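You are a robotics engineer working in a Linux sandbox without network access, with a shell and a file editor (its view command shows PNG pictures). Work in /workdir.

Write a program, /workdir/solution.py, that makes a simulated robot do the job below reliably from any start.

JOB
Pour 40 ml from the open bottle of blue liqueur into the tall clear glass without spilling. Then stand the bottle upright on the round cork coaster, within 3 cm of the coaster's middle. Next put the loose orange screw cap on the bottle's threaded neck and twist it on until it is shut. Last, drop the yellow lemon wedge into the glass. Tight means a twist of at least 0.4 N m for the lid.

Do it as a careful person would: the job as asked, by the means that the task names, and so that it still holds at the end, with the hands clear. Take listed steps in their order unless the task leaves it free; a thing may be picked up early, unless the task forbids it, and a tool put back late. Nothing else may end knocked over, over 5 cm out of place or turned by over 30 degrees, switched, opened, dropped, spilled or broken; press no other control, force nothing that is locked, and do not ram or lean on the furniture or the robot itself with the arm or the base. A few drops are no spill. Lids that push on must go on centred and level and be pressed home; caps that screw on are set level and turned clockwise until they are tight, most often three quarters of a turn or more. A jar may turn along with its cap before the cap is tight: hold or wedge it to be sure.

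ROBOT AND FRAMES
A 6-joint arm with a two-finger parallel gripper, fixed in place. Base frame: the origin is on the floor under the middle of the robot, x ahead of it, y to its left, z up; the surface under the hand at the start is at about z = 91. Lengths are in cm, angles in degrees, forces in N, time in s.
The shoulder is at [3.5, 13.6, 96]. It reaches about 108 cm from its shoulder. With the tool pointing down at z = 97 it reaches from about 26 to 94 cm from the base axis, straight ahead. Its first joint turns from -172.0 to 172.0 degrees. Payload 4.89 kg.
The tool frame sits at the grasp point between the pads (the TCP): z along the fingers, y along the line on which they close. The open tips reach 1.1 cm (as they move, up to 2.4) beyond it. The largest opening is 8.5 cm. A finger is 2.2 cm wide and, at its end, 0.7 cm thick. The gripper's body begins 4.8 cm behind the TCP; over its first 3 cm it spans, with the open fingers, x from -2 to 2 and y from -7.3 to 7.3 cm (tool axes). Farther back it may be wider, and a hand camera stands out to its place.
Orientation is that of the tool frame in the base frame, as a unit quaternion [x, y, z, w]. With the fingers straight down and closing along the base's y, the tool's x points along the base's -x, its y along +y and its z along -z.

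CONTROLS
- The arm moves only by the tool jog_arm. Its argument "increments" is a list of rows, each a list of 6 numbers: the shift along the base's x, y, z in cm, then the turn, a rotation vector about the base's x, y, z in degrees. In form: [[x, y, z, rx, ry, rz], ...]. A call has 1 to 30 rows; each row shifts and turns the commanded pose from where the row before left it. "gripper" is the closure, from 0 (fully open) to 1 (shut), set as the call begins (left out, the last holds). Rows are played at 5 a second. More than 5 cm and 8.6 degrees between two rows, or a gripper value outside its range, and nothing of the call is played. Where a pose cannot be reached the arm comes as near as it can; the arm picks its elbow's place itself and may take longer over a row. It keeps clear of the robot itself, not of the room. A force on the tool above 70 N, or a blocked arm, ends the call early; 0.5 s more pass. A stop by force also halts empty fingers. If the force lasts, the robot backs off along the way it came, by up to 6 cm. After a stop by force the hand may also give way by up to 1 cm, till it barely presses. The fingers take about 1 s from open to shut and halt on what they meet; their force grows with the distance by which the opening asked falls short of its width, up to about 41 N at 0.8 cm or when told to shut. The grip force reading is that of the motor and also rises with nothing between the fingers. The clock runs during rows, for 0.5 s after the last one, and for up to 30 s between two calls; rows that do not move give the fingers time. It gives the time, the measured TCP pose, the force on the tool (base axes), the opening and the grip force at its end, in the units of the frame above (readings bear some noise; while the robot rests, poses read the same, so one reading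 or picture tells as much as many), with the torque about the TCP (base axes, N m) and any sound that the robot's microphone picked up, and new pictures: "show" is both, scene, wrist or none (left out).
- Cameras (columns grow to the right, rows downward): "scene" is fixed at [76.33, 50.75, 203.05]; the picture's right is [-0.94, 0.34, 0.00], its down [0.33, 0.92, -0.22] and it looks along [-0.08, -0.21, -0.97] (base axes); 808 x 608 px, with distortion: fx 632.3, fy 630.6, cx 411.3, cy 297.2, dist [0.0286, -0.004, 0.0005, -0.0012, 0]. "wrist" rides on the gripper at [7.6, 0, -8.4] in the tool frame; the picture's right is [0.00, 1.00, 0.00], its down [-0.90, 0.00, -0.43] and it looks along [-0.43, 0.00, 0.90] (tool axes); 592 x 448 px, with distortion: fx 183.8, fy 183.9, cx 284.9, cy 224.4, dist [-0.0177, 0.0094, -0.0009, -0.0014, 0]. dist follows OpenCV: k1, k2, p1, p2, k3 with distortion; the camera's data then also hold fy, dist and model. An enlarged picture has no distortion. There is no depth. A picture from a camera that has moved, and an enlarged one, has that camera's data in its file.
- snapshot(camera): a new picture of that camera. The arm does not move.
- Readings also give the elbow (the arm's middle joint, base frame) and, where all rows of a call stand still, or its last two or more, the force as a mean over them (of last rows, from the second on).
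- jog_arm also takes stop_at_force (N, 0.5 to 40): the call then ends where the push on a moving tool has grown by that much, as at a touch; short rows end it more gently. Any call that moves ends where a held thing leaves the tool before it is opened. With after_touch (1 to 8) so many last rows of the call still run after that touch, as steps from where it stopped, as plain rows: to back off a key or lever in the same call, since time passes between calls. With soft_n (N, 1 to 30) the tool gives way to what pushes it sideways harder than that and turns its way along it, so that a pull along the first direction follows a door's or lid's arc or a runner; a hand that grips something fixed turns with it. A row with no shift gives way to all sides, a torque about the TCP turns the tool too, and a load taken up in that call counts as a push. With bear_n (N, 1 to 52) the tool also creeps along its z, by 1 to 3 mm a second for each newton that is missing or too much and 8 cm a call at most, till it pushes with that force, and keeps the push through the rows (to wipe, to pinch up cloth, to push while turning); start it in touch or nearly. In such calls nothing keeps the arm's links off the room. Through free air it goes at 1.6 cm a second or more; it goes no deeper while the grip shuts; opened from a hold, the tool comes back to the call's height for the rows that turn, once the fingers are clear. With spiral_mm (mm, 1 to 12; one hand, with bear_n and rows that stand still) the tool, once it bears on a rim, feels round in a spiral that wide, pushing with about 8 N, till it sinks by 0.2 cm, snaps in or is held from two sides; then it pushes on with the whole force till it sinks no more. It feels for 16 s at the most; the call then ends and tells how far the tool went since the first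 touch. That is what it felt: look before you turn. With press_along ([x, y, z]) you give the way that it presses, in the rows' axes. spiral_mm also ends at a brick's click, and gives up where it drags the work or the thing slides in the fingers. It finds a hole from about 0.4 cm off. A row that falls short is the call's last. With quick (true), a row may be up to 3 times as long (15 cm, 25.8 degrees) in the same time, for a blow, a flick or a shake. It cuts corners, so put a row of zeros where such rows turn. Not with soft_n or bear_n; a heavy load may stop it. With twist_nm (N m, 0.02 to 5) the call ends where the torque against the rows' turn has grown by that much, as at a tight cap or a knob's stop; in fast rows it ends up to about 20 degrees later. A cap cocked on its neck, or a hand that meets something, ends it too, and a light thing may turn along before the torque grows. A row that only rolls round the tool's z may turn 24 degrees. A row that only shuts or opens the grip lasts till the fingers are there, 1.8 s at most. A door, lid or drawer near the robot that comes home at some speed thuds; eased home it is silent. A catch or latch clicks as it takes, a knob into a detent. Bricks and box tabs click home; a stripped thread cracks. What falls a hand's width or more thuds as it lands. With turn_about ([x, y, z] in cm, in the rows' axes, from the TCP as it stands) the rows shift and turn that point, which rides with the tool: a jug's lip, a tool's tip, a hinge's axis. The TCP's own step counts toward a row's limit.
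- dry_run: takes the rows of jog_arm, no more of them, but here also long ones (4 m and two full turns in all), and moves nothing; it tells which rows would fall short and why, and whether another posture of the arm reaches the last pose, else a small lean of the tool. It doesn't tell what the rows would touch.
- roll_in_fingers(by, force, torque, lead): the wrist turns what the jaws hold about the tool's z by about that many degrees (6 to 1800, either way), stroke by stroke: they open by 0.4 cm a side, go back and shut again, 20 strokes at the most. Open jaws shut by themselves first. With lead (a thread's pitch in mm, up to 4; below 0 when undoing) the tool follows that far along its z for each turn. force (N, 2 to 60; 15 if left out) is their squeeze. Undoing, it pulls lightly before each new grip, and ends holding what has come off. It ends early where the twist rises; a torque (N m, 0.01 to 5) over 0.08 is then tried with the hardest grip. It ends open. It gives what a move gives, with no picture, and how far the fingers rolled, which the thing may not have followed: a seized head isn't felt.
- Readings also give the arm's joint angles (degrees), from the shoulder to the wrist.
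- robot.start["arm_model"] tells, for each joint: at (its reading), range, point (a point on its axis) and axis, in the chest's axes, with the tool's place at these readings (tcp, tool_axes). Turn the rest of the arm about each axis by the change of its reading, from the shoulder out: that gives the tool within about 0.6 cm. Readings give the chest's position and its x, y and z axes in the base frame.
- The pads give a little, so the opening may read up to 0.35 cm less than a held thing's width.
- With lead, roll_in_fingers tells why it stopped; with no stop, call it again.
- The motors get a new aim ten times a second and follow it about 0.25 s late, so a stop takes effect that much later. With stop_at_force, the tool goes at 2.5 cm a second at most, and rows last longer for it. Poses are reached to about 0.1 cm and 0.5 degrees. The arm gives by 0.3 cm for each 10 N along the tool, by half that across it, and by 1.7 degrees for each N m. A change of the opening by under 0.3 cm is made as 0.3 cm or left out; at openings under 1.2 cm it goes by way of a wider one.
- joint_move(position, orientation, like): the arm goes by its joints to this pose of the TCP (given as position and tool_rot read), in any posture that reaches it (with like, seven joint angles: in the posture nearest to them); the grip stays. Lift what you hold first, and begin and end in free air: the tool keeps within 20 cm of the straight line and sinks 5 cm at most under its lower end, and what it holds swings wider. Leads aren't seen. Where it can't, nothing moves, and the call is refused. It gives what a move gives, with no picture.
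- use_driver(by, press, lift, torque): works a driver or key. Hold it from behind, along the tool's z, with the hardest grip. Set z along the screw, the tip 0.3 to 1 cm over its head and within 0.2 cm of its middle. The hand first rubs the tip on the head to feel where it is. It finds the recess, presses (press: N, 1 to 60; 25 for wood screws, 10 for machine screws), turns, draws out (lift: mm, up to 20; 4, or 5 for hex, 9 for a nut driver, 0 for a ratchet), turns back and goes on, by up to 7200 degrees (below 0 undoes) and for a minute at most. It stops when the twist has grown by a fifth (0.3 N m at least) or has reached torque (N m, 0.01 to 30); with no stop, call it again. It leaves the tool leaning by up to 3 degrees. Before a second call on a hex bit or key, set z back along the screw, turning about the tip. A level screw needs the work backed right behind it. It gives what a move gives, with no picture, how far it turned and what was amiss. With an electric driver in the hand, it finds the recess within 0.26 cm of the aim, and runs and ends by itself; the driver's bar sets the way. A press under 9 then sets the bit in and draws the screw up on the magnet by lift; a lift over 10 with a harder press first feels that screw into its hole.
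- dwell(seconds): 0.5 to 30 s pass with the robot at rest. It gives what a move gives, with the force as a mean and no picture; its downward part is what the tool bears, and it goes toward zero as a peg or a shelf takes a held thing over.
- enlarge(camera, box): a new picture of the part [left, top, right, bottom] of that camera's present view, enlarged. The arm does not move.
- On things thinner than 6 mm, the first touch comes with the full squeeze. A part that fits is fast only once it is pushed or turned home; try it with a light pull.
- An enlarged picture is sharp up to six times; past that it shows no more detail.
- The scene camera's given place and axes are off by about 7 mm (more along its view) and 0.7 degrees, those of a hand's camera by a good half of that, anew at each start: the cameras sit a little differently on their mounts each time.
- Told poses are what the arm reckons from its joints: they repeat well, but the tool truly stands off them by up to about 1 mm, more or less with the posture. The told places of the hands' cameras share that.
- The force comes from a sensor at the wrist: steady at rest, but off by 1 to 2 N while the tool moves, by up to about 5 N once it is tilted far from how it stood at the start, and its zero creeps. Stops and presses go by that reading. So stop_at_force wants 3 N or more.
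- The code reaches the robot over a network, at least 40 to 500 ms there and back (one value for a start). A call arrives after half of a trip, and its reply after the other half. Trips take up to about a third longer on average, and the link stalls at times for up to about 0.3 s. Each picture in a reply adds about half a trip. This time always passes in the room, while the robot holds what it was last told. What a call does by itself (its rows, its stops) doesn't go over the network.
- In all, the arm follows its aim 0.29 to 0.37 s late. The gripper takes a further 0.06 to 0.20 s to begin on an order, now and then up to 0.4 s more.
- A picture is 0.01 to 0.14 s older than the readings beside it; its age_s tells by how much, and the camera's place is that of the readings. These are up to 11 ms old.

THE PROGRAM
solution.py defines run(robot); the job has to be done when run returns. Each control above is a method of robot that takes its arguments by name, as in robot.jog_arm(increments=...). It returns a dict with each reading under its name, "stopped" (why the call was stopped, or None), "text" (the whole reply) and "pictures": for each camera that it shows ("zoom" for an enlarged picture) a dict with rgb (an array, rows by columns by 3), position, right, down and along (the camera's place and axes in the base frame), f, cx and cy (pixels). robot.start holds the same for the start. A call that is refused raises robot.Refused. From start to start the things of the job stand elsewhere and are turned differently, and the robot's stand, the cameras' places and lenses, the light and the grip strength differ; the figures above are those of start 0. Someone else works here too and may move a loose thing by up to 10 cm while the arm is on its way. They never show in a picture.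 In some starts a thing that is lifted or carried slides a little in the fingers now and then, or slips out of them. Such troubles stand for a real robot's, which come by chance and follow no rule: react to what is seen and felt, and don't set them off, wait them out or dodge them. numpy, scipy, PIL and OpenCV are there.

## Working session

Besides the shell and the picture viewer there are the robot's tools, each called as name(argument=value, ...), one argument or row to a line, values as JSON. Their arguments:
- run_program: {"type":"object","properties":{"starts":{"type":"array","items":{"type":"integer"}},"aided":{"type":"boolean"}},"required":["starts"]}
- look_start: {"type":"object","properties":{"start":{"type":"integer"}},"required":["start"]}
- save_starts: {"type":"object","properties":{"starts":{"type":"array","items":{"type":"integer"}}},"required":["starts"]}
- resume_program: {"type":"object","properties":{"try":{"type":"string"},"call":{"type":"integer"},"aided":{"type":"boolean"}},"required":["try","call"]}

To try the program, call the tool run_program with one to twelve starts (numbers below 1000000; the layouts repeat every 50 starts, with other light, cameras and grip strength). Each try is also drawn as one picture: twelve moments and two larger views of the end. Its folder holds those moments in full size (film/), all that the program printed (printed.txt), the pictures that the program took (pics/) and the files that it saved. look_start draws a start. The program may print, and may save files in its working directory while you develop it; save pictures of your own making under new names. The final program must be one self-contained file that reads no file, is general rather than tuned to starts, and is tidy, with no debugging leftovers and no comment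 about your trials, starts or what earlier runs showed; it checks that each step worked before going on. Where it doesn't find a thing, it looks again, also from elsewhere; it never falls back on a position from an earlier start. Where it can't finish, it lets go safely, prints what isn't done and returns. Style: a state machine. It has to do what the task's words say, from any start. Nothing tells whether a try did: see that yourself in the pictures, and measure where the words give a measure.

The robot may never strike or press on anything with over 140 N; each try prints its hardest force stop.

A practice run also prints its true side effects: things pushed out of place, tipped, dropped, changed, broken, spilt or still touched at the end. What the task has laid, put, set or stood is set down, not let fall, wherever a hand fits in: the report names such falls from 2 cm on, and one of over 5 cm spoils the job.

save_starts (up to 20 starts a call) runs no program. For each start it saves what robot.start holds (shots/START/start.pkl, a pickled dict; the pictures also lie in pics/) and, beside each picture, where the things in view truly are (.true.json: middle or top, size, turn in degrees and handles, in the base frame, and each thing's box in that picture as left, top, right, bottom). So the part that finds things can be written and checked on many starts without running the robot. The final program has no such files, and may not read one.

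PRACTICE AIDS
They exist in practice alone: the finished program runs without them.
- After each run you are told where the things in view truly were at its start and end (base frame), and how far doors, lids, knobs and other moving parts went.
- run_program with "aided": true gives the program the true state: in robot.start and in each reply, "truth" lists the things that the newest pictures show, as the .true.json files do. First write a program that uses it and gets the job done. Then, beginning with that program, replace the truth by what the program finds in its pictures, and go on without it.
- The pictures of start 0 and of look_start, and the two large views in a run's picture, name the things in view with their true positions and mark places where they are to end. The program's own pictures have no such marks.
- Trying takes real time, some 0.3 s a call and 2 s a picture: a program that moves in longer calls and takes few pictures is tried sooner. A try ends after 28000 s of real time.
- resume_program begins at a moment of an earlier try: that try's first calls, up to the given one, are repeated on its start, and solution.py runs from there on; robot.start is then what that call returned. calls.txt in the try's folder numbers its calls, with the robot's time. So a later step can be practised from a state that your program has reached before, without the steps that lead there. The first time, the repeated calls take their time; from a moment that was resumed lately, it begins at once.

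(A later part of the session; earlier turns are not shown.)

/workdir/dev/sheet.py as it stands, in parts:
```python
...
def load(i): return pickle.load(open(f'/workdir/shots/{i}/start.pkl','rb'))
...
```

```bash
cd /workdir; cat dev/tab.py; python dev/tab.py; cat shots/0/pics/*scene*.true.json | head -120; ls shots/0 shots/0/pics
```

```text
import pickle,json,glob,numpy as np
np.set_printoptions(precision=1,suppress=True,linewidth=200)
for i in range(50):
    try: s=pickle.load(open(f'shots/{i}/start.pkl','rb'))
    except: continue
    T={}
    for c in('scene','wrist'):
        for t in json.load(open(f'shots/{i}/pics/000_{c}.true.json'))['things']: T.setdefault(t['name'],t)
    print(i,'tcp',s['position'],'cam',s['pictures']['scene']['position'],s['pictures']['scene']['f'],s['pictures']['scene']['rgb'].shape,s['pictures']['wrist']['rgb'].shape,s['pictures']['wrist']['f'], s['chest position'],s['arm_model']['point'][0])
    for n,t in T.items(): print('    ',n,t['centre'],t['size'],t['yaw'],t['foot_top_z'])
0 tcp [38.87, 19.84, 131.9] cam [ 76.3  50.8 203.1] 632.3 (608, 808, 3) (448, 592, 3) 183.8 [-0.0, 0.01, 95.99] [6.0, 0.0, 0.0]
     blue curacao bottle [72.6, 54.7, 105.9] [7.4, 7.4, 29.8] 104.0 [91.0, 120.8]
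     tall glass [84.8, 40.5, 98.5] [6.4, 6.2, 15.0] -53.0 [91.0, 106.0]
     coaster [70.2, 26.2, 91.3] [10.0, 10.0, 0.6] -139.0 [91.0, 91.6]
     lemon wedge [102.6, -4.5, 91.9] [4.8, 2.1, 1.8] 110.0 [91.0, 92.8]
1 tcp [25.96, 28.81, 131.88] cam [ 51.    5.8 208.8] 564.0 (608, 808, 3) (448, 592, 3) 183.8 [0.0, -0.0, 96.0] [6.0, 0.0, 0.0]
     blue curacao bottle [53.3, 46.3, 105.9] [7.4, 7.4, 29.8] -65.0 [91.0, 120.8]
     tall glass [69.2, 2.6, 98.5] [6.4, 6.2, 15.0] -24.0 [91.0, 106.0]
     coaster [68.8, 21.0, 91.3] [10.0, 10.0, 0.6] 4.0 [91.0, 91.6]
     lemon wedge [72.4, -16.9, 91.9] [4.8, 2.1, 1.8] -38.0 [91.0, 92.8]
2 tcp [37.02, 11.58, 135.66] cam [ 69.5  52.7 204.7] 523.9 (608, 808, 3) (448, 592, 3) 183.8 [-0.0, 0.0, 96.0] [6.0, 0.0, 0.0]
     blue curacao bottle [65.1, 57.6, 105.9] [7.4, 7.4, 29.8] -161.0 [91.0, 120.8]
     tall glass [86.8, -2.9, 98.5] [6.4, 6.2, 15.0] 151.0 [91.0, 106.0]
     coaster [58.6, 33.6, 91.3] [10.0, 10.0, 0.6] 8.0 [91.0, 91.6]
     lemon wedge [58.6, -2.0, 91.9] [4.8, 2.1, 1.8] -143.0 [91.0, 92.8]
     lid [46.0, 5.0, 92.2] [3.5, 3.5, 2.4] 180.0 [91.0, 93.4]
3 tcp [37.36, 10.35, 131.86] cam [ 53.   52.5 195.2] 786.1 (608, 808, 3) (448, 592, 3) 183.8 [-0.02, 0.0, 96.01] [6.0, 0.0, 0.0]
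     blue curacao bottle [51.4, 47.9, 105.9] [7.4, 7.4, 29.8] 116.0 [91.0, 120.8]
     tall glass [74.0, 28.1, 98.5] [6.4, 6.2, 15.0] 41.0 [91.0, 106.0]
     coaster [59.0, 27.4, 91.3] [10.0, 10.0, 0.6] 139.0 [91.0, 91.6]
     lemon wedge [75.2, 6.8, 91.9] [4.8, 2.1, 1.8] 52.0 [91.0, 92.8]
4 tcp [17.08, 34.84, 131.88] cam [ 48.3  32.4 204.8] 617.3 (608, 808, 3) (448, 592, 3) 183.8 [-0.01, 0.01, 96.0] [6.0, 0.0, 0.0]
     blue curacao bottle [47.6, 31.2, 105.9] [7.4, 7.4, 29.8] 5.0 [91.0, 120.8]
     tall glass [91.5, 37.2, 98.5] [6.4, 6.2, 15.0] 91.0 [91.0, 106.0]
     coaster [65.0, 44.1, 91.3] [10.0, 10.0, 0.6] -9.0 [91.0, 91.6]
     lemon wedge [68.3, 30.2, 91.9] [4.8, 2.1, 1.8] 37.0 [91.0, 92.8]
5 tcp [33.34, 19.88, 138.06] cam [ 37.   52.1 206.9] 453.9 (608, 808, 3) (448, 592, 3) 183.8 [0.0, -0.01, 96.0] [6.0, 0.0, 0.0]
     blue curacao bottle [41.8, 77.6, 105.9] [7.4, 7.4, 29.8] 167.0 [91.0, 120.8]
     tall glass [45.0, 32.1, 98.5] [6.4, 6.2, 15.0] 127.0 [91.0, 106.0]
     coaster [44.3, 57.9, 91.3] [10.0, 10.0, 0.6] -19.0 [91.0, 91.6]
     lemon wedge [68.1, 36.5, 91.9] [4.8, 2.1, 1.8] -91.0 [91.0, 92.8]
6 tcp [31.98, 21.99, 135.05] cam [ 38.5  56.9 199.8] 762.0 (608, 808, 3) (448, 592, 3) 183.8 [0.0, -0.01, 96.0] [6.0, 0.0, 0.0]
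     blue curacao bottle [38.5, 51.3, 105.9] [7.4, 7.4, 29.8] -42.0 [91.0, 120.8]
     tall glass [70.1, 29.0, 98.5] [6.4, 6.2, 15.0] 133.0 [91.0, 106.0]
     coaster [54.8, 35.9, 91.3] [10.0, 10.0, 0.6] -30.0 [91.0, 91.6]
     lemon wedge [81.5, 12.2, 91.9] [4.8, 2.1, 1.8] 0.0 [91.0, 92.8]
7 tcp [38.68, 3.52, 131.91] cam [ 55.   14.6 205.5] 450.7 (608, 808, 3) (448, 592, 3) 183.8 [0.0, 0.01, 96.01] [6.0, 0.0, 0.0]
     blue curacao bottle [57.2, 16.9, 105.9] [7.4, 7.4, 29.8] -141.0 [91.0, 120.8]
     tall glass [103.3, 22.7, 98.5] [6.4, 6.2, 15.0] -70.0 [91.0, 106.0]
     coaster [78.1, 13.0, 91.3] [10.0, 10.0, 0.6] 168.0 [91.0, 91.6]
     lemon wedge [96.0, 17.4, 91.9] [4.8, 2.1, 1.8] -26.0 [91.0, 92.8]
8 tcp [38.69, 3.05, 131.87] cam [ 42.1  23.1 210.1] 531.9 (608, 808, 3) (448, 592, 3) 183.8 [-0.0, -0.0, 95.99] [6.0, 0.0, 0.0]
     blue curacao bottle [41.3, 25.6, 105.9] [7.4, 7.4, 29.8] 113.0 [91.0, 120.8]
     tall glass [85.1, 23.5, 98.5] [6.4, 6.2, 15.0] -174.0 [91.0, 106.0]
     coaster [57.7, 35.4, 91.3] [10.0, 10.0, 0.6] 51.0 [91.0, 91.6]
     lemon wedge [94.5, 0.1, 91.9] [4.8, 2.1, 1.8] -12.0 [91.0, 92.8]
9 tcp [13.93, 36.21, 131.87] cam [ 33.5  51.5 207.5] 701.9 (608, 808, 3) (448, 592, 3) 183.8 [0.01, 0.0, 96.0] [6.0, 0.0, 0.0]
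     blue curacao bottle [37.9, 44.7, 105.9] [7.4, 7.4, 29.8] 5.0 [91.0, 120.8]
     tall glass [92.1, 36.3, 98.5] [6.4, 6.2, 15.0] 116.0 [91.0, 106.0]
     coaster [75.2, 25.0, 91.3] [10.0, 10.0, 0.6] 129.0 [91.0, 91.6]
     lemon wedge [92.0, 12.6, 91.9] [4.8, 2.1, 1.8] -7.0 [91.0, 92.8]
10 tcp [37.92, 7.96, 131.93] cam [ 44.3  40.1 205. ] 700.2 (608, 808, 3) (448, 592, 3) 183.8 [-0.0, -0.02, 95.98] [6.0, 0.0, 0.0]
     blue curacao bottle [42.3, 40.6, 105.9] [7.4, 7.4, 29.8] -154.0 [91.0, 120.8]
     tall glass [88.2, 12.8, 98.5] [6.4, 6.2, 15.0] -51.0 [91.0, 106.0]
     coaster [67.4, 35.9, 91.3] [10.0, 10.0, 0.6] -126.0 [91.0, 91.6]
     lemon wedge [85.4, 25.5, 91.9] [4.8, 2.1, 1.8] 66.0 [91.0, 92.8]
11 tcp [14.83, 35.89, 131.79] cam [ 57.6  41.3 200.9] 779.0 (608, 808, 3) (448, 592, 3) 183.8 [-0.0, -0.01, 95.98] [6.0, 0.0, 0.0]
     blue curacao bottle [57.8, 48.0, 105.9] [7.4, 7.4, 29.8] -88.0 [91.0, 120.8]
     tall glass [74.0, 32.3, 98.5] [6.4, 6.2, 15.0] -110.0 [91.0, 106.0]
     coaster [46.2, 27.7, 91.3] [10.0, 10.0, 0.6] 71.0 [91.0, 91.6]
     lemon wedge [65.8, 7.7, 91.9] [4.8, 2.1, 1.8] 131.0 [91.0, 92.8]
12 tcp [35.91, -14.71, 135.35] cam [ 73.1  21.3 213.8] 440.0 (608, 808, 3) (448, 592, 3) 183.8 [-0.0, -0.01, 96.01] [6.0, 0.0, 0.0]
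     blue curacao bottle [77.8, 60.6, 105.9] [7.4, 7.4, 29.8] 157.0 [91.0, 120.8]
     tall glass [93.7, 13.7, 98.5] [6.4, 6.2, 15.0] 163.0 [91.0, 106.0]
     coaster [53.2, 15.4, 91.3] [10.0, 10.0, 0.6] 70.0 [91.0, 91.6]
     lemon wedge [88.4, 26.4, 91.9] [4.8, 2.1, 1.8] -153.0 [91.0, 92.8]
13 tcp [30.7, 23.7, 137.28] cam [ 30.6  43.6 207.4] 674.5 (608, 808, 3) (448, 592, 3) 183.8 [0.01, 0.0, 95.99] [6.0, 0.0, 0.0]
     blue curacao bottle [33.3, 43.1, 105.9] [7.4, 7.4, 29.8] -172.0 [91.0, 120.8]
     tall glass [79.8, 37.4, 98.5] [6.4, 6.2, 15.0] 76.0 [91.0, 106.0]
     coaster [70.4, 30.8, 91.3] [10.0, 10.0, 0.6] -140.0 [91.0, 91.6]
     lemon wedge [86.1, 15.0, 91.9] [4.8, 2.1, 1.8] 70.0 [91.0, 92.8]
14 tcp [37.7, 8.99, 131.94] cam [ 62.3  62.5 194.1] 607.1 (608, 808, 3) (448, 592, 3) 183.8 [-0.01, 0.0, 96.02] [6.0, 0.0, 0.0]
     blue curacao bottle [62.3, 57.3, 105.9] [7.4, 7.4, 29.8] -151.0 [91.0, 120.8]
     tall glass [75.2, 47.2, 98.5] [6.4, 6.2, 15.0] 36.0 [91.0, 106.0]
     coaster [59.4, 35.6, 91.3] [10.0, 10.0, 0.6] 166.0 [91.0, 91.6]
     lemon wedge [73.8, 27.1, 91.9] [4.8, 2.1, 1.8] 85.0 [91.0, 92.8]
15 tcp [25.56, 29.18, 131.92] cam [ 55.3  23.  207.7] 504.5 (608, 808, 3) (448, 592, 3) 183.8 [-0.0, -0.01, 95.98] [6.0, 0.0, 0.0]
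     blue curacao bottle [29.8, 59.6, 105.9] [7.4, 7.4, 29.8] -96.0 [91.0, 120.8]
     tall glass [72.2, 22.9, 98.5] [6.4, 6.2, 15.0] -123.0 [91.0, 106.0]
     coaster [54.4, 18.0, 91.3] [10.0, 10.0, 0.6] -25.0 [91.0, 91.6]
     lemon wedge [63.9, 1.4, 91.9] [4.8, 2.1, 1.8] 92.0 [91.0, 92.8]
16 tcp [30.18, 24.43, 131.9] cam [ 35.1  31.6 214.5] 586.0 (608, 808, 3) (448, 592, 3) 183.8 [-0.01, -0.0, 96.0] [6.0, 0.0, 0.0]
     blue curacao bottle [30.7, 33.7, 105.9] [7.4, 7.4, 29.8] -54.0 [91.0, 120.8]
     tall glass [81.6, 27.7, 98.5] [6.4, 6.2, 15.0] -122.0 [91.0, 106.0]
     coaster [48.6, 20.8, 91.3] [10.0, 10.0, 0.6] -169.0 [91.0, 91.6]
     lemon wedge [90.6, -6.4, 91.9] [4.8, 2.1, 1.8] 30.0 [91.0, 92.8]
17 tcp [12.8, 36.61, 131.97] cam [ 64.9  36.2 205.2] 521.8 (608, 808, 3) (448, 592, 3) 183.8 [0.0, 0.02, 96.01] [6.0, 0.0, 0.0]
     blue curacao bottle [60.9, 57.3, 105.9] [7.4, 7.4, 29.8] -3.0 [91.0, 120.8]
     tall glass [81.5, 38.7, 98.5] [6.4, 6.2, 15.0] -83.0 [91.0, 106.0]
     coaster [68.7, 46.6, 91.3] [10.0, 10.0, 0.6] -41.0 [91.0, 91.6]
     lemon wedge [74.5, 14.5, 91.9] [4.8, 2.1, 1.8] -170.0 [91.0, 92.8]
18 tcp [43.58, 0.82, 131.91] cam [ 46.1  54.5 202.7] 611.2 (608, 808, 3) (448, 592, 3) 183.8 [0.0, -0.0, 96.0] [6.0, 0.0, 0.0]
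     blue curacao bottle [48.9, 57.0, 105.9] [7.4, 7.4, 29.8] 72.0 [91.0, 120.8]
     tall glass [40.4, 26.9, 98.5] [6.4, 6.2, 15.0] -180.0 [91.0, 106.0]
     coaster [25.7, 36.5, 91.3] [10.0, 10.0, 0.6] 34.0 [91.0, 91.6]
     lemon wedge [73.9, -12.9, 91.9] [4.8, 2.1, 1.8] -115.0 [91.0, 92.8]
     lid [57.3, 14.9, 92.2] [3.5, 3.5, 2.4] -135.0 [91.0, 93.4]
19 tcp [38.8, 1.69, 131.83] cam [ 69.1  51.  200.7] 541.4 (608, 808, 3) (448, 592, 3) 183.8 [-0.01, 0.01, 96.01] [6.0, 0.0, 0.0]
     blue curacao bottle [67.1, 57.6, 105.9] [7.4, 7.4, 29.8] 163.0 [91.0, 120.8]
     tall glass [75.4, 17.5, 98.5] [6.4, 6.2, 15.0] -153.0 [91.0, 106.0]
     coaster [49.5, 19.0, 91.3] [10.0, 10.0, 0.6] -179.0 [91.0, 91.6]
     lemon wedge [70.9, 6.2, 91.9] [4.8, 2.1, 1.8] 60.0 [91.0, 92.8]
20 tcp [36.05, -14.31, 135.35] cam [ 61.3  17.4 209.5] 580.4 (608, 808, 3) (448, 592, 3) 183.8 [0.01, -0.01, 95.99] [6.0, 0.0, 0.0]
     blue curacao bottle [82.7, 46.6, 105.9] [7.4, 7.4, 29.8] 129.0 [91.0, 120.8]
     tall glass [72.4, 43.0, 98.5] [6.4, 6.2, 15.0] 146.0 [91.0, 106.0]
     coaster [76.9, 19.7, 91.3] [10.0, 10.0, 0.6] -43.0 [91.0, 91.6]
     lemon wedge [84.7, -5.4, 91.9] [4.8, 2.1, 1.8] 102.0 [91.0, 92.8]
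21 tcp [38.66, -3.05, 131.87] cam [ 35.1  61.5 209.3] 601.7 (608, 808, 3) (448, 592, 3) 183.8 [0.03, 0.0, 96.0] [6.0, 0.0, 0.0]
     blue curacao bottle [36.2, 68.9, 105.9] [7.4, 7.4, 29.8] 44.0 [91.0, 120.8]
     tall glass [87.6, 36.7, 98.5] [6.4, 6.2, 15.0] 30.0 [91.0, 106.0]
     coaster [59.4, 41.3, 91.3] [10.0, 10.0, 0.6] -130.0 [91.0, 91.6]
     lemon wedge [88.8, -3.0, 91.9] [4.8, 2.1, 1.8] -16.0 [91.0, 92.8]
22 tcp [37.55, 9.64, 135.39] cam [ 65.3  34.8 211.2] 493.7 (608, 808, 3) (448, 592, 3) 183.8 [0.0, -0.01, 96.0] [6.0, 0.0, 0.0]
     blue curacao bottle [43.3, 32.7, 105.9] [7.4, 7.4, 29.8] 64.0 [91.0, 120.8]
     tall glass [97.6, 37.7, 98.5] [6.4, 6.2, 15.0] 128.0 [91.0, 106.0]
     coaster [81.9, 28.9, 91.3] [10.0, 10.0, 0.6] -173.0 [91.0, 91.6]
     lemon wedge [96.9, 23.4, 91.9] [4.8, 2.1, 1.8] 151.0 [91.0, 92.8]
23 tcp [31.77, 22.32, 131.92] cam [ 42.2  40.5 205.5] 730.3 (608, 808, 3) (448, 592, 3) 183.8 [-0.01, 0.0, 96.01] [6.0, 0.0, 0.0]
     blue curacao bottle [46.0, 45.3, 105.9] [7.4, 7.4, 29.8] 92.0 [91.0, 120.8]
     tall glass [71.0, 38.2, 98.5] [6.4, 6.2, 15.0] -163.0 [91.0, 106.0]
     coaster [48.9, 19.2, 91.3] [10.0, 10.0, 0.6] 127.0 [91.0, 91.6]
     lemon wedge [96.3, 8.2, 91.9] [4.8, 2.1, 1.8] -18.0 [91.0, 92.8]
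24 tcp [28.01, 26.89, 131.88] cam [ 77.8  59.4 199.4] 566.5 (608, 808, 3) (448, 592, 3) 183.8 [-0.01, 0.01, 96.0] [6.0, 0.0, 0.0]
     blue curacao bottle [77.6, 64.1, 105.9] [7.4, 7.4, 29.8] -155.0 [91.0, 120.8]
     tall glass [84.1, 51.7, 98.5] [6.4, 6.2, 15.0] 144.0 [91.0, 106.0]
     coaster [50.3, 53.2, 91.3] [10.0, 10.0, 0.6] -122.0 [91.0, 91.6]
     lemon wedge [87.7, 32.3, 91.9] [4.8, 2.1, 1.8] -1.0 [91.0, 92.8]
25 tcp [18.28, 34.26, 135.19] cam [ 54.   10.7 215.1] 647.4 (608, 808, 3) (448, 592, 3) 183.8 [0.01, 0.01, 96.01] [6.0, 0.0, 0.0]
     blue curacao bottle [50.7, 46.3, 105.9] [7.4, 7.4, 29.8] 134.0 [91.0, 120.8]
     tall glass [89.4, 8.6, 98.5] [6.4, 6.2, 15.0] -27.0 [91.0, 106.0]
     coaster [43.4, 25.3, 91.3] [10.0, 10.0, 0.6] 53.0 [91.0, 91.6]
     lemon wedge [84.7, -22.1, 91.9] [4.8, 2.1, 1.8] 141.0 [91.0, 92.8]
26 tcp [33.81, 19.03, 131.92] cam [ 65.5   3.2 208. ] 488.7 (608, 808, 3) (448, 592, 3) 183.8 [-0.01, -0.02, 95.99] [6.0, 0.0, 0.0]
     blue curacao bottle [61.5, 63.4, 105.9] [7.4, 7.4, 29.8] -68.0 [91.0, 120.8]
     tall glass [83.1, 46.3, 98.5] [6.4, 6.2, 15.0] -69.0 [91.0, 106.0]
     coaster [54.4, 20.9, 91.3] [10.0, 10.0, 0.6] -32.0 [91.0, 91.6]
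     lemon wedge [85.6, -6.0, 91.9] [4.8, 2.1, 1.8] -68.0 [91.0, 92.8]
27 tcp [36.79, -12.37, 131.87] cam [ 74.2  32.4 205.7] 618.7 (608, 808, 3) (448, 592, 3) 183.8 [-0.01, 0.01, 96.0] [6.0, 0.0, 0.0]
     blue curacao bottle [72.9, 35.2, 105.9] [7.4, 7.4, 29.8] -135.0 [91.0, 120.8]
     tall glass [100.1, 13.9, 98.5] [6.4, 6.2, 15.0] 32.0 [91.0, 106.0]
     coaster [59.6, 40.5, 91.3] [10.0, 10.0, 0.6] -41.0 [91.0, 91.6]
     lemon wedge [79.2, 2.4, 91.9] [4.8, 2.1, 1.8] 136.0 [91.0, 92.8]
28 tcp [13.89, 36.19, 131.88] cam [ 51.8  52.8 214.9] 639.9 (608, 808, 3) (448, 592, 3) 183.8 [-0.02, 0.0, 96.01] [6.0, 0.0, 0.0]
     blue curacao bottle [46.6, 52.3, 105.9] [7.4, 7.4, 29.8] 117.0 [91.0, 120.8]
     tall glass [91.2, 52.9, 98.5] [6.4, 6.2, 15.0] 90.0 [91.0, 106.0]
     coaster [74.5, 41.9, 91.3] [10.0, 10.0, 0.6] 33.0 [91.0, 91.6]
     lemon wedge [95.2, 4.7, 91.9] [4.8, 2.1, 1.8] -139.0 [91.0, 92.8]
29 tcp [35.97, -14.61, 131.89] cam [ 83.9  34.1 205. ] 497.4 (608, 808, 3) (448, 592, 3) 183.8 [0.02, 0.0, 96.01] [6.0, 0.0, 0.0]
     blue curacao bottle [42.1, 44.1, 105.9] [7.4, 7.4, 29.8] 118.0 [91.0, 120.8]
     tall glass [94.6, 32.0, 98.5] [6.4, 6.2, 15.0] -122.0 [91.0, 106.0]
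     coaster [68.2, 4.5, 91.3] [10.0, 10.0, 0.6] 121.0 [91.0, 91.6]
     lemon wedge [89.0, 19.5, 91.9] [4.8, 2.1, 1.8] -74.0 [91.0, 92.8]
30 tcp [12.87, 36.62, 131.91] cam [ 70.8  51.5 202.7] 647.1 (608, 808, 3) (448, 592, 3) 183.8 [0.0, -0.0, 96.0] [6.0, 0.0, 0.0]
     blue curacao bottle [70.3, 53.9, 105.9] [7.4, 7.4, 29.8] 128.0 [91.0, 120.8]
     tall glass [74.9, 23.8, 98.5] [6.4, 6.2, 15.0] -165.0 [91.0, 106.0]
     coaster [60.6, 32.6, 91.3] [10.0, 10.0, 0.6] -19.0 [91.0, 91.6]
     lemon wedge [85.1, 23.4, 91.9] [4.8, 2.1, 1.8] -118.0 [91.0, 92.8]
31 tcp [18.57, 34.05, 131.91] cam [ 62.4  52.9 210.1] 638.3 (608, 808, 3) (448, 592, 3) 183.8 [-0.01, 0.01, 95.99] [6.0, 0.0, 0.0]
     blue curacao bottle [65.5, 51.0, 105.9] [7.4, 7.4, 29.8] 86.0 [91.0, 120.8]
     tall glass [93.3, 26.2, 98.5] [6.4, 6.2, 15.0] -81.0 [91.0, 106.0]
     coaster [47.4, 22.7, 91.3] [10.0, 10.0, 0.6] -162.0 [91.0, 91.6]
     lemon wedge [105.7, 19.2, 91.9] [4.8, 2.1, 1.8] 59.0 [91.0, 92.8]
32 tcp [29.8, 24.86, 134.42] cam [ 74.2  30.2 202.6] 658.9 (608, 808, 3) (448, 592, 3) 183.8 [-0.01, 0.0, 96.01] [6.0, 0.0, 0.0]
     blue curacao bottle [54.5, 72.1, 105.9] [7.4, 7.4, 29.8] 88.0 [91.0, 120.8]
     tall glass [76.4, 41.4, 98.5] [6.4, 6.2, 15.0] -144.0 [91.0, 106.0]
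     coaster [53.7, 42.4, 91.3] [10.0, 10.0, 0.6] 125.0 [91.0, 91.6]
     lemon wedge [79.5, 33.6, 91.9] [4.8, 2.1, 1.8] -89.0 [91.0, 92.8]
33 tcp [17.83, 34.41, 136.33] cam [ 36.5  24.9 203.8] 822.2 (608, 808, 3) (448, 592, 3) 183.8 [0.01, -0.01, 95.99] [6.0, 0.0, 0.0]
     blue curacao bottle [42.2, 24.3, 105.9] [7.4, 7.4, 29.8] -147.0 [91.0, 120.8]
     tall glass [56.8, 15.1, 98.5] [6.4, 6.2, 15.0] -166.0 [91.0, 106.0]
     coaster [66.3, 25.0, 91.3] [10.0, 10.0, 0.6] -160.0 [91.0, 91.6]
     lemon wedge [76.7, 16.4, 91.9] [4.8, 2.1, 1.8] -74.0 [91.0, 92.8]
34 tcp [38.58, -3.92, 136.98] cam [ 61.9  58.9 203.1] 718.5 (608, 808, 3) (448, 592, 3) 183.8 [-0.0, -0.01, 96.0] [6.0, 0.0, 0.0]
     blue curacao bottle [60.0, 60.9, 105.9] [7.4, 7.4, 29.8] -61.0 [91.0, 120.8]
     tall glass [98.6, 40.3, 98.5] [6.4, 6.2, 15.0] 37.0 [91.0, 106.0]
     coaster [44.3, 35.5, 91.3] [10.0, 10.0, 0.6] -82.0 [91.0, 91.6]
     lemon wedge [76.0, 4.3, 91.9] [4.8, 2.1, 1.8] 147.0 [91.0, 92.8]
35 tcp [38.65, -3.23, 134.1] cam [ 73.4  37.6 199. ] 702.9 (608, 808, 3) (448, 592, 3) 183.8 [0.0, 0.01, 96.0] [6.0, 0.0, 0.0]
     blue curacao bottle [74.8, 20.2, 105.9] [7.4, 7.4, 29.8] -60.0 [91.0, 120.8]
     tall glass [93.2, 32.5, 98.5] [6.4, 6.2, 15.0] -24.0 [91.0, 106.0]
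     coaster [60.7, 33.9, 91.3] [10.0, 10.0, 0.6] 122.0 [91.0, 91.6]
     lemon wedge [69.2, -0.5, 91.9] [4.8, 2.1, 1.8] 161.0 [91.0, 92.8]
36 tcp [38.67, 2.84, 134.71] cam [ 58.6  44.9 202.3] 698.4 (608, 808, 3) (448, 592, 3) 183.8 [0.02, -0.0, 95.99] [6.0, 0.0, 0.0]
     blue curacao bottle [54.8, 50.4, 105.9] [7.4, 7.4, 29.8] -109.0 [91.0, 120.8]
     tall glass [55.0, 26.0, 98.5] [6.4, 6.2, 15.0] 154.0 [91.0, 106.0]
     coaster [44.1, 41.2, 91.3] [10.0, 10.0, 0.6] 17.0 [91.0, 91.6]
     lemon wedge [88.3, 14.3, 91.9] [4.8, 2.1, 1.8] -56.0 [91.0, 92.8]
37 tcp [38.74, -1.9, 131.88] cam [ 65.   29.2 209.4] 822.2 (608, 808, 3) (448, 592, 3) 183.8 [-0.0, -0.02, 96.0] [6.0, 0.0, 0.0]
     blue curacao bottle [61.4, 25.1, 105.9] [7.4, 7.4, 29.8] 105.0 [91.0, 120.8]
     tall glass [73.7, 16.0, 98.5] [6.4, 6.2, 15.0] 117.0 [91.0, 106.0]
     coaster [44.2, 35.9, 91.3] [10.0, 10.0, 0.6] -171.0 [91.0, 91.6]
     lemon wedge [85.3, -17.1, 91.9] [4.8, 2.1, 1.8] -177.0 [91.0, 92.8]
38 tcp [30.93, 23.45, 131.87] cam [ 69.3  -1.7 206.8] 499.0 (608, 808, 3) (448, 592, 3) 183.8 [-0.01, -0.01, 96.01] [6.0, 0.0, 0.0]
     blue curacao bottle [52.7, 56.1, 105.9] [7.4, 7.4, 29.8] -172.0 [91.0, 120.8]
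     tall glass [84.1, 30.2, 98.5] [6.4, 6.2, 15.0] -105.0 [91.0, 106.0]
     coaster [51.8, 33.9, 91.3] [10.0, 10.0, 0.6] 25.0 [91.0, 91.6]
     lemon wedge [83.4, -9.0, 91.9] [4.8, 2.1, 1.8] 57.0 [91.0, 92.8]
39 tcp [26.01, 28.77, 131.92] cam [ 43.1  64.5 233. ] 822.2 (608, 808, 3) (448, 592, 3) 183.8 [-0.01, -0.01, 96.01] [6.0, 0.0, 0.0]
     blue curacao bottle [47.2, 64.1, 105.9] [7.4, 7.4, 29.8] -13.0 [91.0, 120.8]
     tall glass [74.2, 55.8, 98.5] [6.4, 6.2, 15.0] 123.0 [91.0, 106.0]
     coaster [55.4, 45.1, 91.3] [10.0, 10.0, 0.6] -177.0 [91.0, 91.6]
     lemon wedge [59.6, 30.5, 91.9] [4.8, 2.1, 1.8] -75.0 [91.0, 92.8]
40 tcp [38.72, -2.19, 131.87] cam [ 88.9  38.1 232.4] 778.9 (608, 808, 3) (448, 592, 3) 183.8 [-0.0, 0.0, 96.0] [6.0, 0.0, 0.0]
     blue curacao bottle [49.4, 40.8, 105.9] [7.4, 7.4, 29.8] 51.0 [91.0, 120.8]
     tall glass [87.2, 40.3, 98.5] [6.4, 6.2, 15.0] 84.0 [91.0, 106.0]
     coaster [59.6, 33.2, 91.3] [10.0, 10.0, 0.6] -23.0 [91.0, 91.6]
     lemon wedge [78.1, 20.1, 91.9] [4.8, 2.1, 1.8] -53.0 [91.0, 92.8]
41 tcp [21.67, 32.16, 136.6] cam [ 60.6  34.4 206.8] 822.2 (608, 808, 3) (448, 592, 3) 183.8 [-0.0, 0.0, 96.01] [6.0, 0.0, 0.0]
     blue curacao bottle [63.6, 30.7, 105.9] [7.4, 7.4, 29.8] -119.0 [91.0, 120.8]
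     tall glass [80.3, 19.4, 98.5] [6.4, 6.2, 15.0] -150.0 [91.0, 106.0]
     coaster [38.6, 21.1, 91.3] [10.0, 10.0, 0.6] 58.0 [91.0, 91.6]
     lemon wedge [90.5, 4.1, 91.9] [4.8, 2.1, 1.8] -16.0 [91.0, 92.8]
42 tcp [38.81, 0.96, 131.88] cam [ 69.4  44.8 198. ] 710.4 (608, 808, 3) (448, 592, 3) 183.8 [-0.0, 0.01, 96.0] [6.0, 0.0, 0.0]
     blue curacao bottle [73.0, 43.3, 105.9] [7.4, 7.4, 29.8] 118.0 [91.0, 120.8]
     tall glass [93.2, 19.2, 98.5] [6.4, 6.2, 15.0] -170.0 [91.0, 106.0]
     coaster [53.5, 13.0, 91.3] [10.0, 10.0, 0.6] 134.0 [91.0, 91.6]
     lemon wedge [90.1, -8.9, 91.9] [4.8, 2.1, 1.8] -22.0 [91.0, 92.8]
43 tcp [43.57, -6.33, 136.9] cam [ 59.5  65.5 206.7] 630.7 (608, 808, 3) (448, 592, 3) 183.8 [0.01, -0.0, 95.99] [6.0, 0.0, 0.0]
     blue curacao bottle [61.7, 71.9, 105.9] [7.4, 7.4, 29.8] -24.0 [91.0, 120.8]
     tall glass [91.4, 39.9, 98.5] [6.4, 6.2, 15.0] 96.0 [91.0, 106.0]
     coaster [56.2, 43.2, 91.3] [10.0, 10.0, 0.6] -87.0 [91.0, 91.6]
     lemon wedge [76.5, -5.3, 91.9] [4.8, 2.1, 1.8] 43.0 [91.0, 92.8]
44 tcp [38.54, -4.36, 134.51] cam [ 84.3  12.7 204.2] 646.2 (608, 808, 3) (448, 592, 3) 183.8 [0.01, 0.01, 95.99] [6.0, 0.0, 0.0]
     blue curacao bottle [66.0, 61.9, 105.9] [7.4, 7.4, 29.8] -120.0 [91.0, 120.8]
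     tall glass [78.3, 38.1, 98.5] [6.4, 6.2, 15.0] 41.0 [91.0, 106.0]
     coaster [51.3, 22.7, 91.3] [10.0, 10.0, 0.6] 136.0 [91.0, 91.6]
     lemon wedge [71.8, 2.6, 91.9] [4.8, 2.1, 1.8] 143.0 [91.0, 92.8]
45 tcp [16.91, 34.96, 137.77] cam [ 78.7  16.3 199.9] 667.8 (608, 808, 3) (448, 592, 3) 183.8 [-0.0, -0.0, 96.0] [6.0, 0.0, 0.0]
     blue curacao bottle [75.7, 40.9, 105.9] [7.4, 7.4, 29.8] 13.0 [91.0, 120.8]
     tall glass [88.8, 45.8, 98.5] [6.4, 6.2, 15.0] 60.0 [91.0, 106.0]
     coaster [36.6, 23.1, 91.3] [10.0, 10.0, 0.6] -36.0 [91.0, 91.6]
     lemon wedge [58.4, 23.8, 91.9] [4.8, 2.1, 1.8] 1.0 [91.0, 92.8]
46 tcp [33.31, 19.96, 134.41] cam [ 45.8  15.1 212.3] 558.4 (608, 808, 3) (448, 592, 3) 183.8 [-0.02, -0.02, 96.01] [6.0, 0.0, 0.0]
     blue curacao bottle [33.8, 41.6, 105.9] [7.4, 7.4, 29.8] 58.0 [91.0, 120.8]
     tall glass [89.9, 9.0, 98.5] [6.4, 6.2, 15.0] 86.0 [91.0, 106.0]
     coaster [67.0, 25.2, 91.3] [10.0, 10.0, 0.6] -57.0 [91.0, 91.6]
     lemon wedge [68.3, -4.1, 91.9] [4.8, 2.1, 1.8] -7.0 [91.0, 92.8]
47 tcp [14.47, 41.15, 131.85] cam [ 57.3  48.8 207.7] 684.6 (608, 808, 3) (448, 592, 3) 183.8 [0.01, -0.01, 95.99] [6.0, 0.0, 0.0]
     blue curacao bottle [59.2, 54.4, 105.9] [7.4, 7.4, 29.8] -116.0 [91.0, 120.8]
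     tall glass [71.1, 22.9, 98.5] [6.4, 6.2, 15.0] -76.0 [91.0, 106.0]
     coaster [45.9, 44.3, 91.3] [10.0, 10.0, 0.6] -161.0 [91.0, 91.6]
     lemon wedge [80.5, -7.7, 91.9] [4.8, 2.1, 1.8] -172.0 [91.0, 92.8]
48 tcp [17.14, 34.83, 131.86] cam [ 72.5  27.4 208.6] 505.1 (608, 808, 3) (448, 592, 3) 183.8 [0.01, -0.01, 96.01] [6.0, 0.0, 0.0]
     blue curacao bottle [54.3, 59.4, 105.9] [7.4, 7.4, 29.8] 28.0 [91.0, 120.8]
     tall glass [98.9, 33.5, 98.5] [6.4, 6.2, 15.0] 112.0 [91.0, 106.0]
     coaster [73.7, 40.2, 91.3] [10.0, 10.0, 0.6] -66.0 [91.0, 91.6]
     lemon wedge [86.6, 10.3, 91.9] [4.8, 2.1, 1.8] -8.0 [91.0, 92.8]
49 tcp [13.01, 36.53, 131.89] cam [ 47.   50.  210.3] 711.1 (608, 808, 3) (448, 592, 3) 183.8 [0.01, -0.0, 96.01] [6.0, 0.0, 0.0]
     blue curacao bottle [39.5, 53.8, 105.9] [7.4, 7.4, 29.8] -26.0 [91.0, 120.8]
     tall glass [82.5, 21.9, 98.5] [6.4, 6.2, 15.0] -34.0 [91.0, 106.0]
     coaster [59.4, 52.9, 91.3] [10.0, 10.0, 0.6] -120.0 [91.0, 91.6]
     lemon wedge [87.7, -7.7, 91.9] [4.8, 2.1, 1.8] -132.0 [91.0, 92.8]
{"time_s": 0.0, "things": [{"name": "blue curacao bottle", "centre": [72.6, 54.7, 105.9], "size": [7.4, 7.4, 29.8], "yaw": 104.0, "tilt": 0, "foot_top_z": [91.0, 120.8], "box": [421, 429, 474, 481]}, {"name": "tall glass", "centre": [84.8, 40.5, 98.5], "size": [6.4, 6.2, 15.0], "yaw": -53.0, "tilt": 0, "foot_top_z": [91.0, 106.0], "box": [319, 372, 366, 416]}, {"name": "coaster", "centre": [70.2, 26.2, 91.3], "size": [10.0, 10.0, 0.6], "yaw": -139.0, "tilt": 0, "foot_top_z": [91.0, 91.6], "box": [372, 269, 428, 323]}, {"name": "lemon wedge", "centre": [102.6, -4.5, 91.9], "size": [4.8, 2.1, 1.8], "yaw": 110.0, "tilt": 0, "foot_top_z": [91.0, 92.8], "box": [169, 196, 188, 217]}]}shots/0:
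pics
start.pkl

shots/0/pics:
000_scene.json
000_scene.png
000_scene.true.json
000_wrist.json
000_wrist.png
000_wrist.true.json
```

View /workdir/dev/sheet0.jpg

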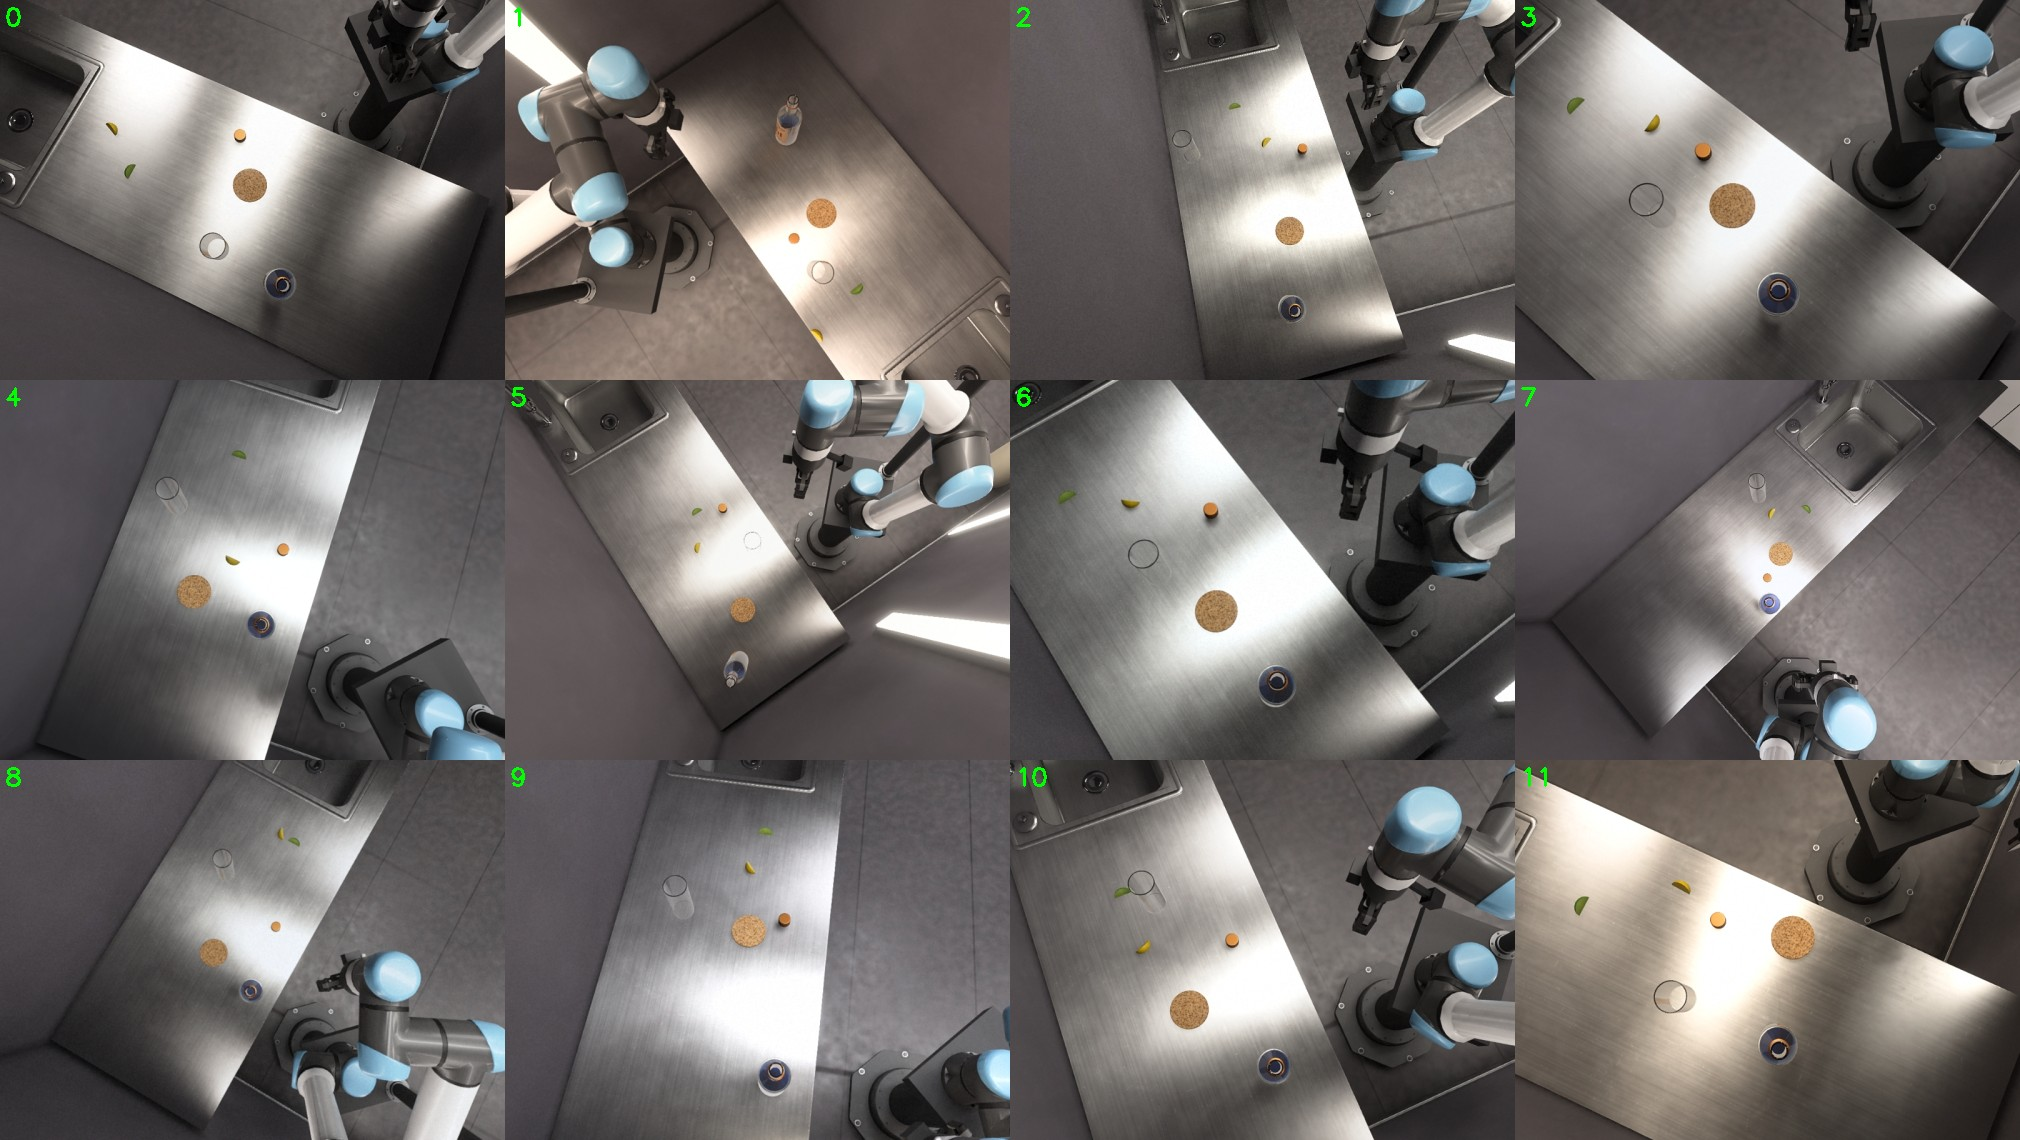

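View /workdir/start0/pics/000_scene.png

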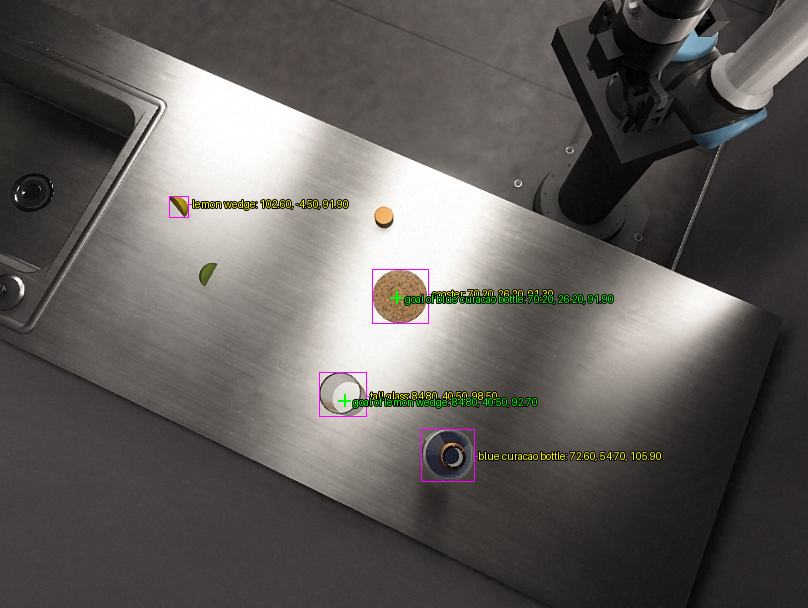

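View /workdir/start0/pics/000_wrist.png

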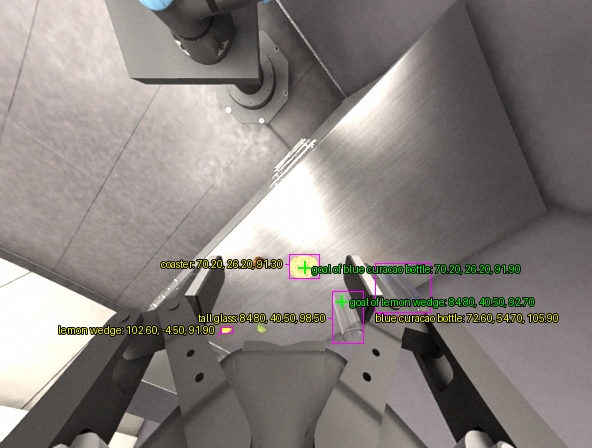

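```bash
cd /workdir; cat dev/mont.py dev/sheet.py; ls pics runs/005_start0 runs/008_start0 runs/009_start0 runs/016_start6 runs/016_start6/*/ | head -150; python -c "
import pickle
s=pickle.load(open('shots/0/start.pkl','rb')); print(s['text']); print({k:v for k,v in s.items() if k not in('pictures','text')})"
```

```text
import sys,cv2,numpy as np
def mont(ims,cols,h=None,out='/workdir/dev/m.jpg',labels=None):
    h=h or max(i.shape[0] for i in ims)
    ims=[cv2.resize(i,(int(round(i.shape[1]*h/i.shape[0])),h),interpolation=cv2.INTER_AREA if i.shape[0]>h else cv2.INTER_LINEAR) for i in ims]
    w=max(i.shape[1] for i in ims); ims=[np.pad(i,((0,0),(0,w-i.shape[1]),(0,0))) for i in ims]
    if labels:
        for i,l in zip(ims,labels): cv2.putText(i,str(l),(4,16),0,0.5,(0,255,0),1)
    while len(ims)%cols: ims.append(np.zeros_like(ims[0]))
    cv2.imwrite(out,np.vstack([np.hstack(ims[k:k+cols]) for k in range(0,len(ims),cols)]),[1,92])
if __name__=='__main__':
    mont([cv2.imread(f) for f in sys.argv[3:]],int(sys.argv[1]),int(sys.argv[2]),labels=[f.split('/')[-1][:-4] for f in sys.argv[3:]])
import pickle,json,glob,numpy as np,cv2,sys
def load(i): return pickle.load(open(f'/workdir/shots/{i}/start.pkl','rb'))
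if __name__=='__main__':
  for k in range(0,50,12):
    ims=[]
    for i in range(k,k+12):
        if i<50:
            im=load(i)['pictures']['scene']['rgb'][:,:,::-1].copy()
            im=cv2.resize(im,(505,380),interpolation=cv2.INTER_AREA)
            cv2.putText(im,str(i),(5,25),0,0.8,(0,255,0),2)
        else: im=np.zeros((380,505,3),np.uint8)
        ims.append(im)
    cv2.imwrite(f'dev/sheet{k//12}.jpg',np.vstack([np.hstack(ims[r*4:r*4+4]) for r in range(3)]),[1,90])
pics:

runs/005_start0:
calls.txt
film
film.png
pics
printed.txt
s0.pkl
solution.py
w0.pkl
w1.pkl
w2.pkl
w3.pkl
z0.pkl
z1.pkl
z2.pkl

runs/008_start0:
calls.txt
film
film.png
pics
printed.txt
solution.py
wa.pkl
wb.pkl
wc.pkl
za.pkl
zb.pkl

runs/009_start0:
calls.txt
film
film.png
pics
printed.txt
solution.py
wd.pkl
we.pkl
zc.pkl
zd.pkl
ze.pkl
zf.pkl

runs/016_start6:
calls.txt
film
film.png
log.txt
pics
printed.txt
solution.py

runs/016_start6/film/:
00_0s.png
01_6s.png
02_12s.png
03_21s.png
04_27s.png
05_33s.png
06_38s.png
07_46s.png
08_51s.png
09_63s.png
10_69s.png
11_69s.png

runs/016_start6/pics/:
000_scene.json
000_scene.png
000_wrist.json
000_wrist.png
002_wrist.json
002_wrist.png
009_scene.json
009_scene.png
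019_wrist.json
019_wrist.png
027_wrist.json
027_wrist.png
time: 0.0
position: [38.87, 19.84, 131.9]
tool_rot: [0.0, 1.0, 0.001, 0.0]
ft_force: [0.0, 0.0, 0.0]
wrist_torque: [0.0, 0.0, 0.0]
finger_gap: 8.51
grasp_force: 0.0
joint angles: [10.6, -11.7, 0.0, 73.6, 61.9, 89.9, 10.7]
elbow: [-2.59, -0.91, 137.61]
chest position: [-0.0, 0.01, 95.99]
chest axes: [[1.0, 0.0002, 0.0], [-0.0002, 1.0, 0.0], [0.0, 0.0, 1.0]]
{'stopped': None, 'time': 0.0, 'position': [38.87, 19.84, 131.9], 'tool_rot': [0.0, 1.0, 0.001, 0.0], 'ft_force': [0.0, 0.0, 0.0], 'wrist_torque': [0.0, 0.0, 0.0], 'finger_gap': 8.51, 'grasp_force': 0.0, 'joint angles': [10.6, -11.7, 0.0, 73.6, 61.9, 89.9, 10.7], 'elbow': [-2.59, -0.91, 137.61], 'chest position': [-0.0, 0.01, 95.99], 'chest axes': [[1.0, 0.0002, 0.0], [-0.0002, 1.0, 0.0], [0.0, 0.0, 1.0]], 'arm_model': {'at': [10.62, -11.71, 0.0, 73.58, 61.91, 89.94, 10.66], 'range': [[-170.0, 170.0], [-95.0, 112.0], [0.0, 0.0], [2.0, 164.0], [-66.0, 273.0], [-170.0, 170.0], [-175.0, 175.0]], 'point': [[6.0, 0.0, 0.0], [3.46, 13.56, 0.0], [3.46, 13.56, 0.0], [-2.61, -0.9, 41.62], [31.37, 5.47, 60.1], [29.03, 17.95, 60.1], [38.86, 19.81, 50.11]], 'axis': [[0.0, 0.0, 1.0], [-0.1844, 0.9829, 0.0], [0.0, 0.0, 0.0], [-0.1844, 0.9829, 0.0], [0.1844, -0.9829, 0.0], [-0.9829, -0.1844, -0.0008], [0.0005, 0.0012, -1.0]], 'slides': [False, False, False, False, False, False, False], 'tcp': [38.87, 19.83, 35.9], 'tool_axes': [[-1.0, 0.0006, -0.0005], [0.0006, 1.0, 0.0012], [0.0005, 0.0012, -1.0]]}}
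```

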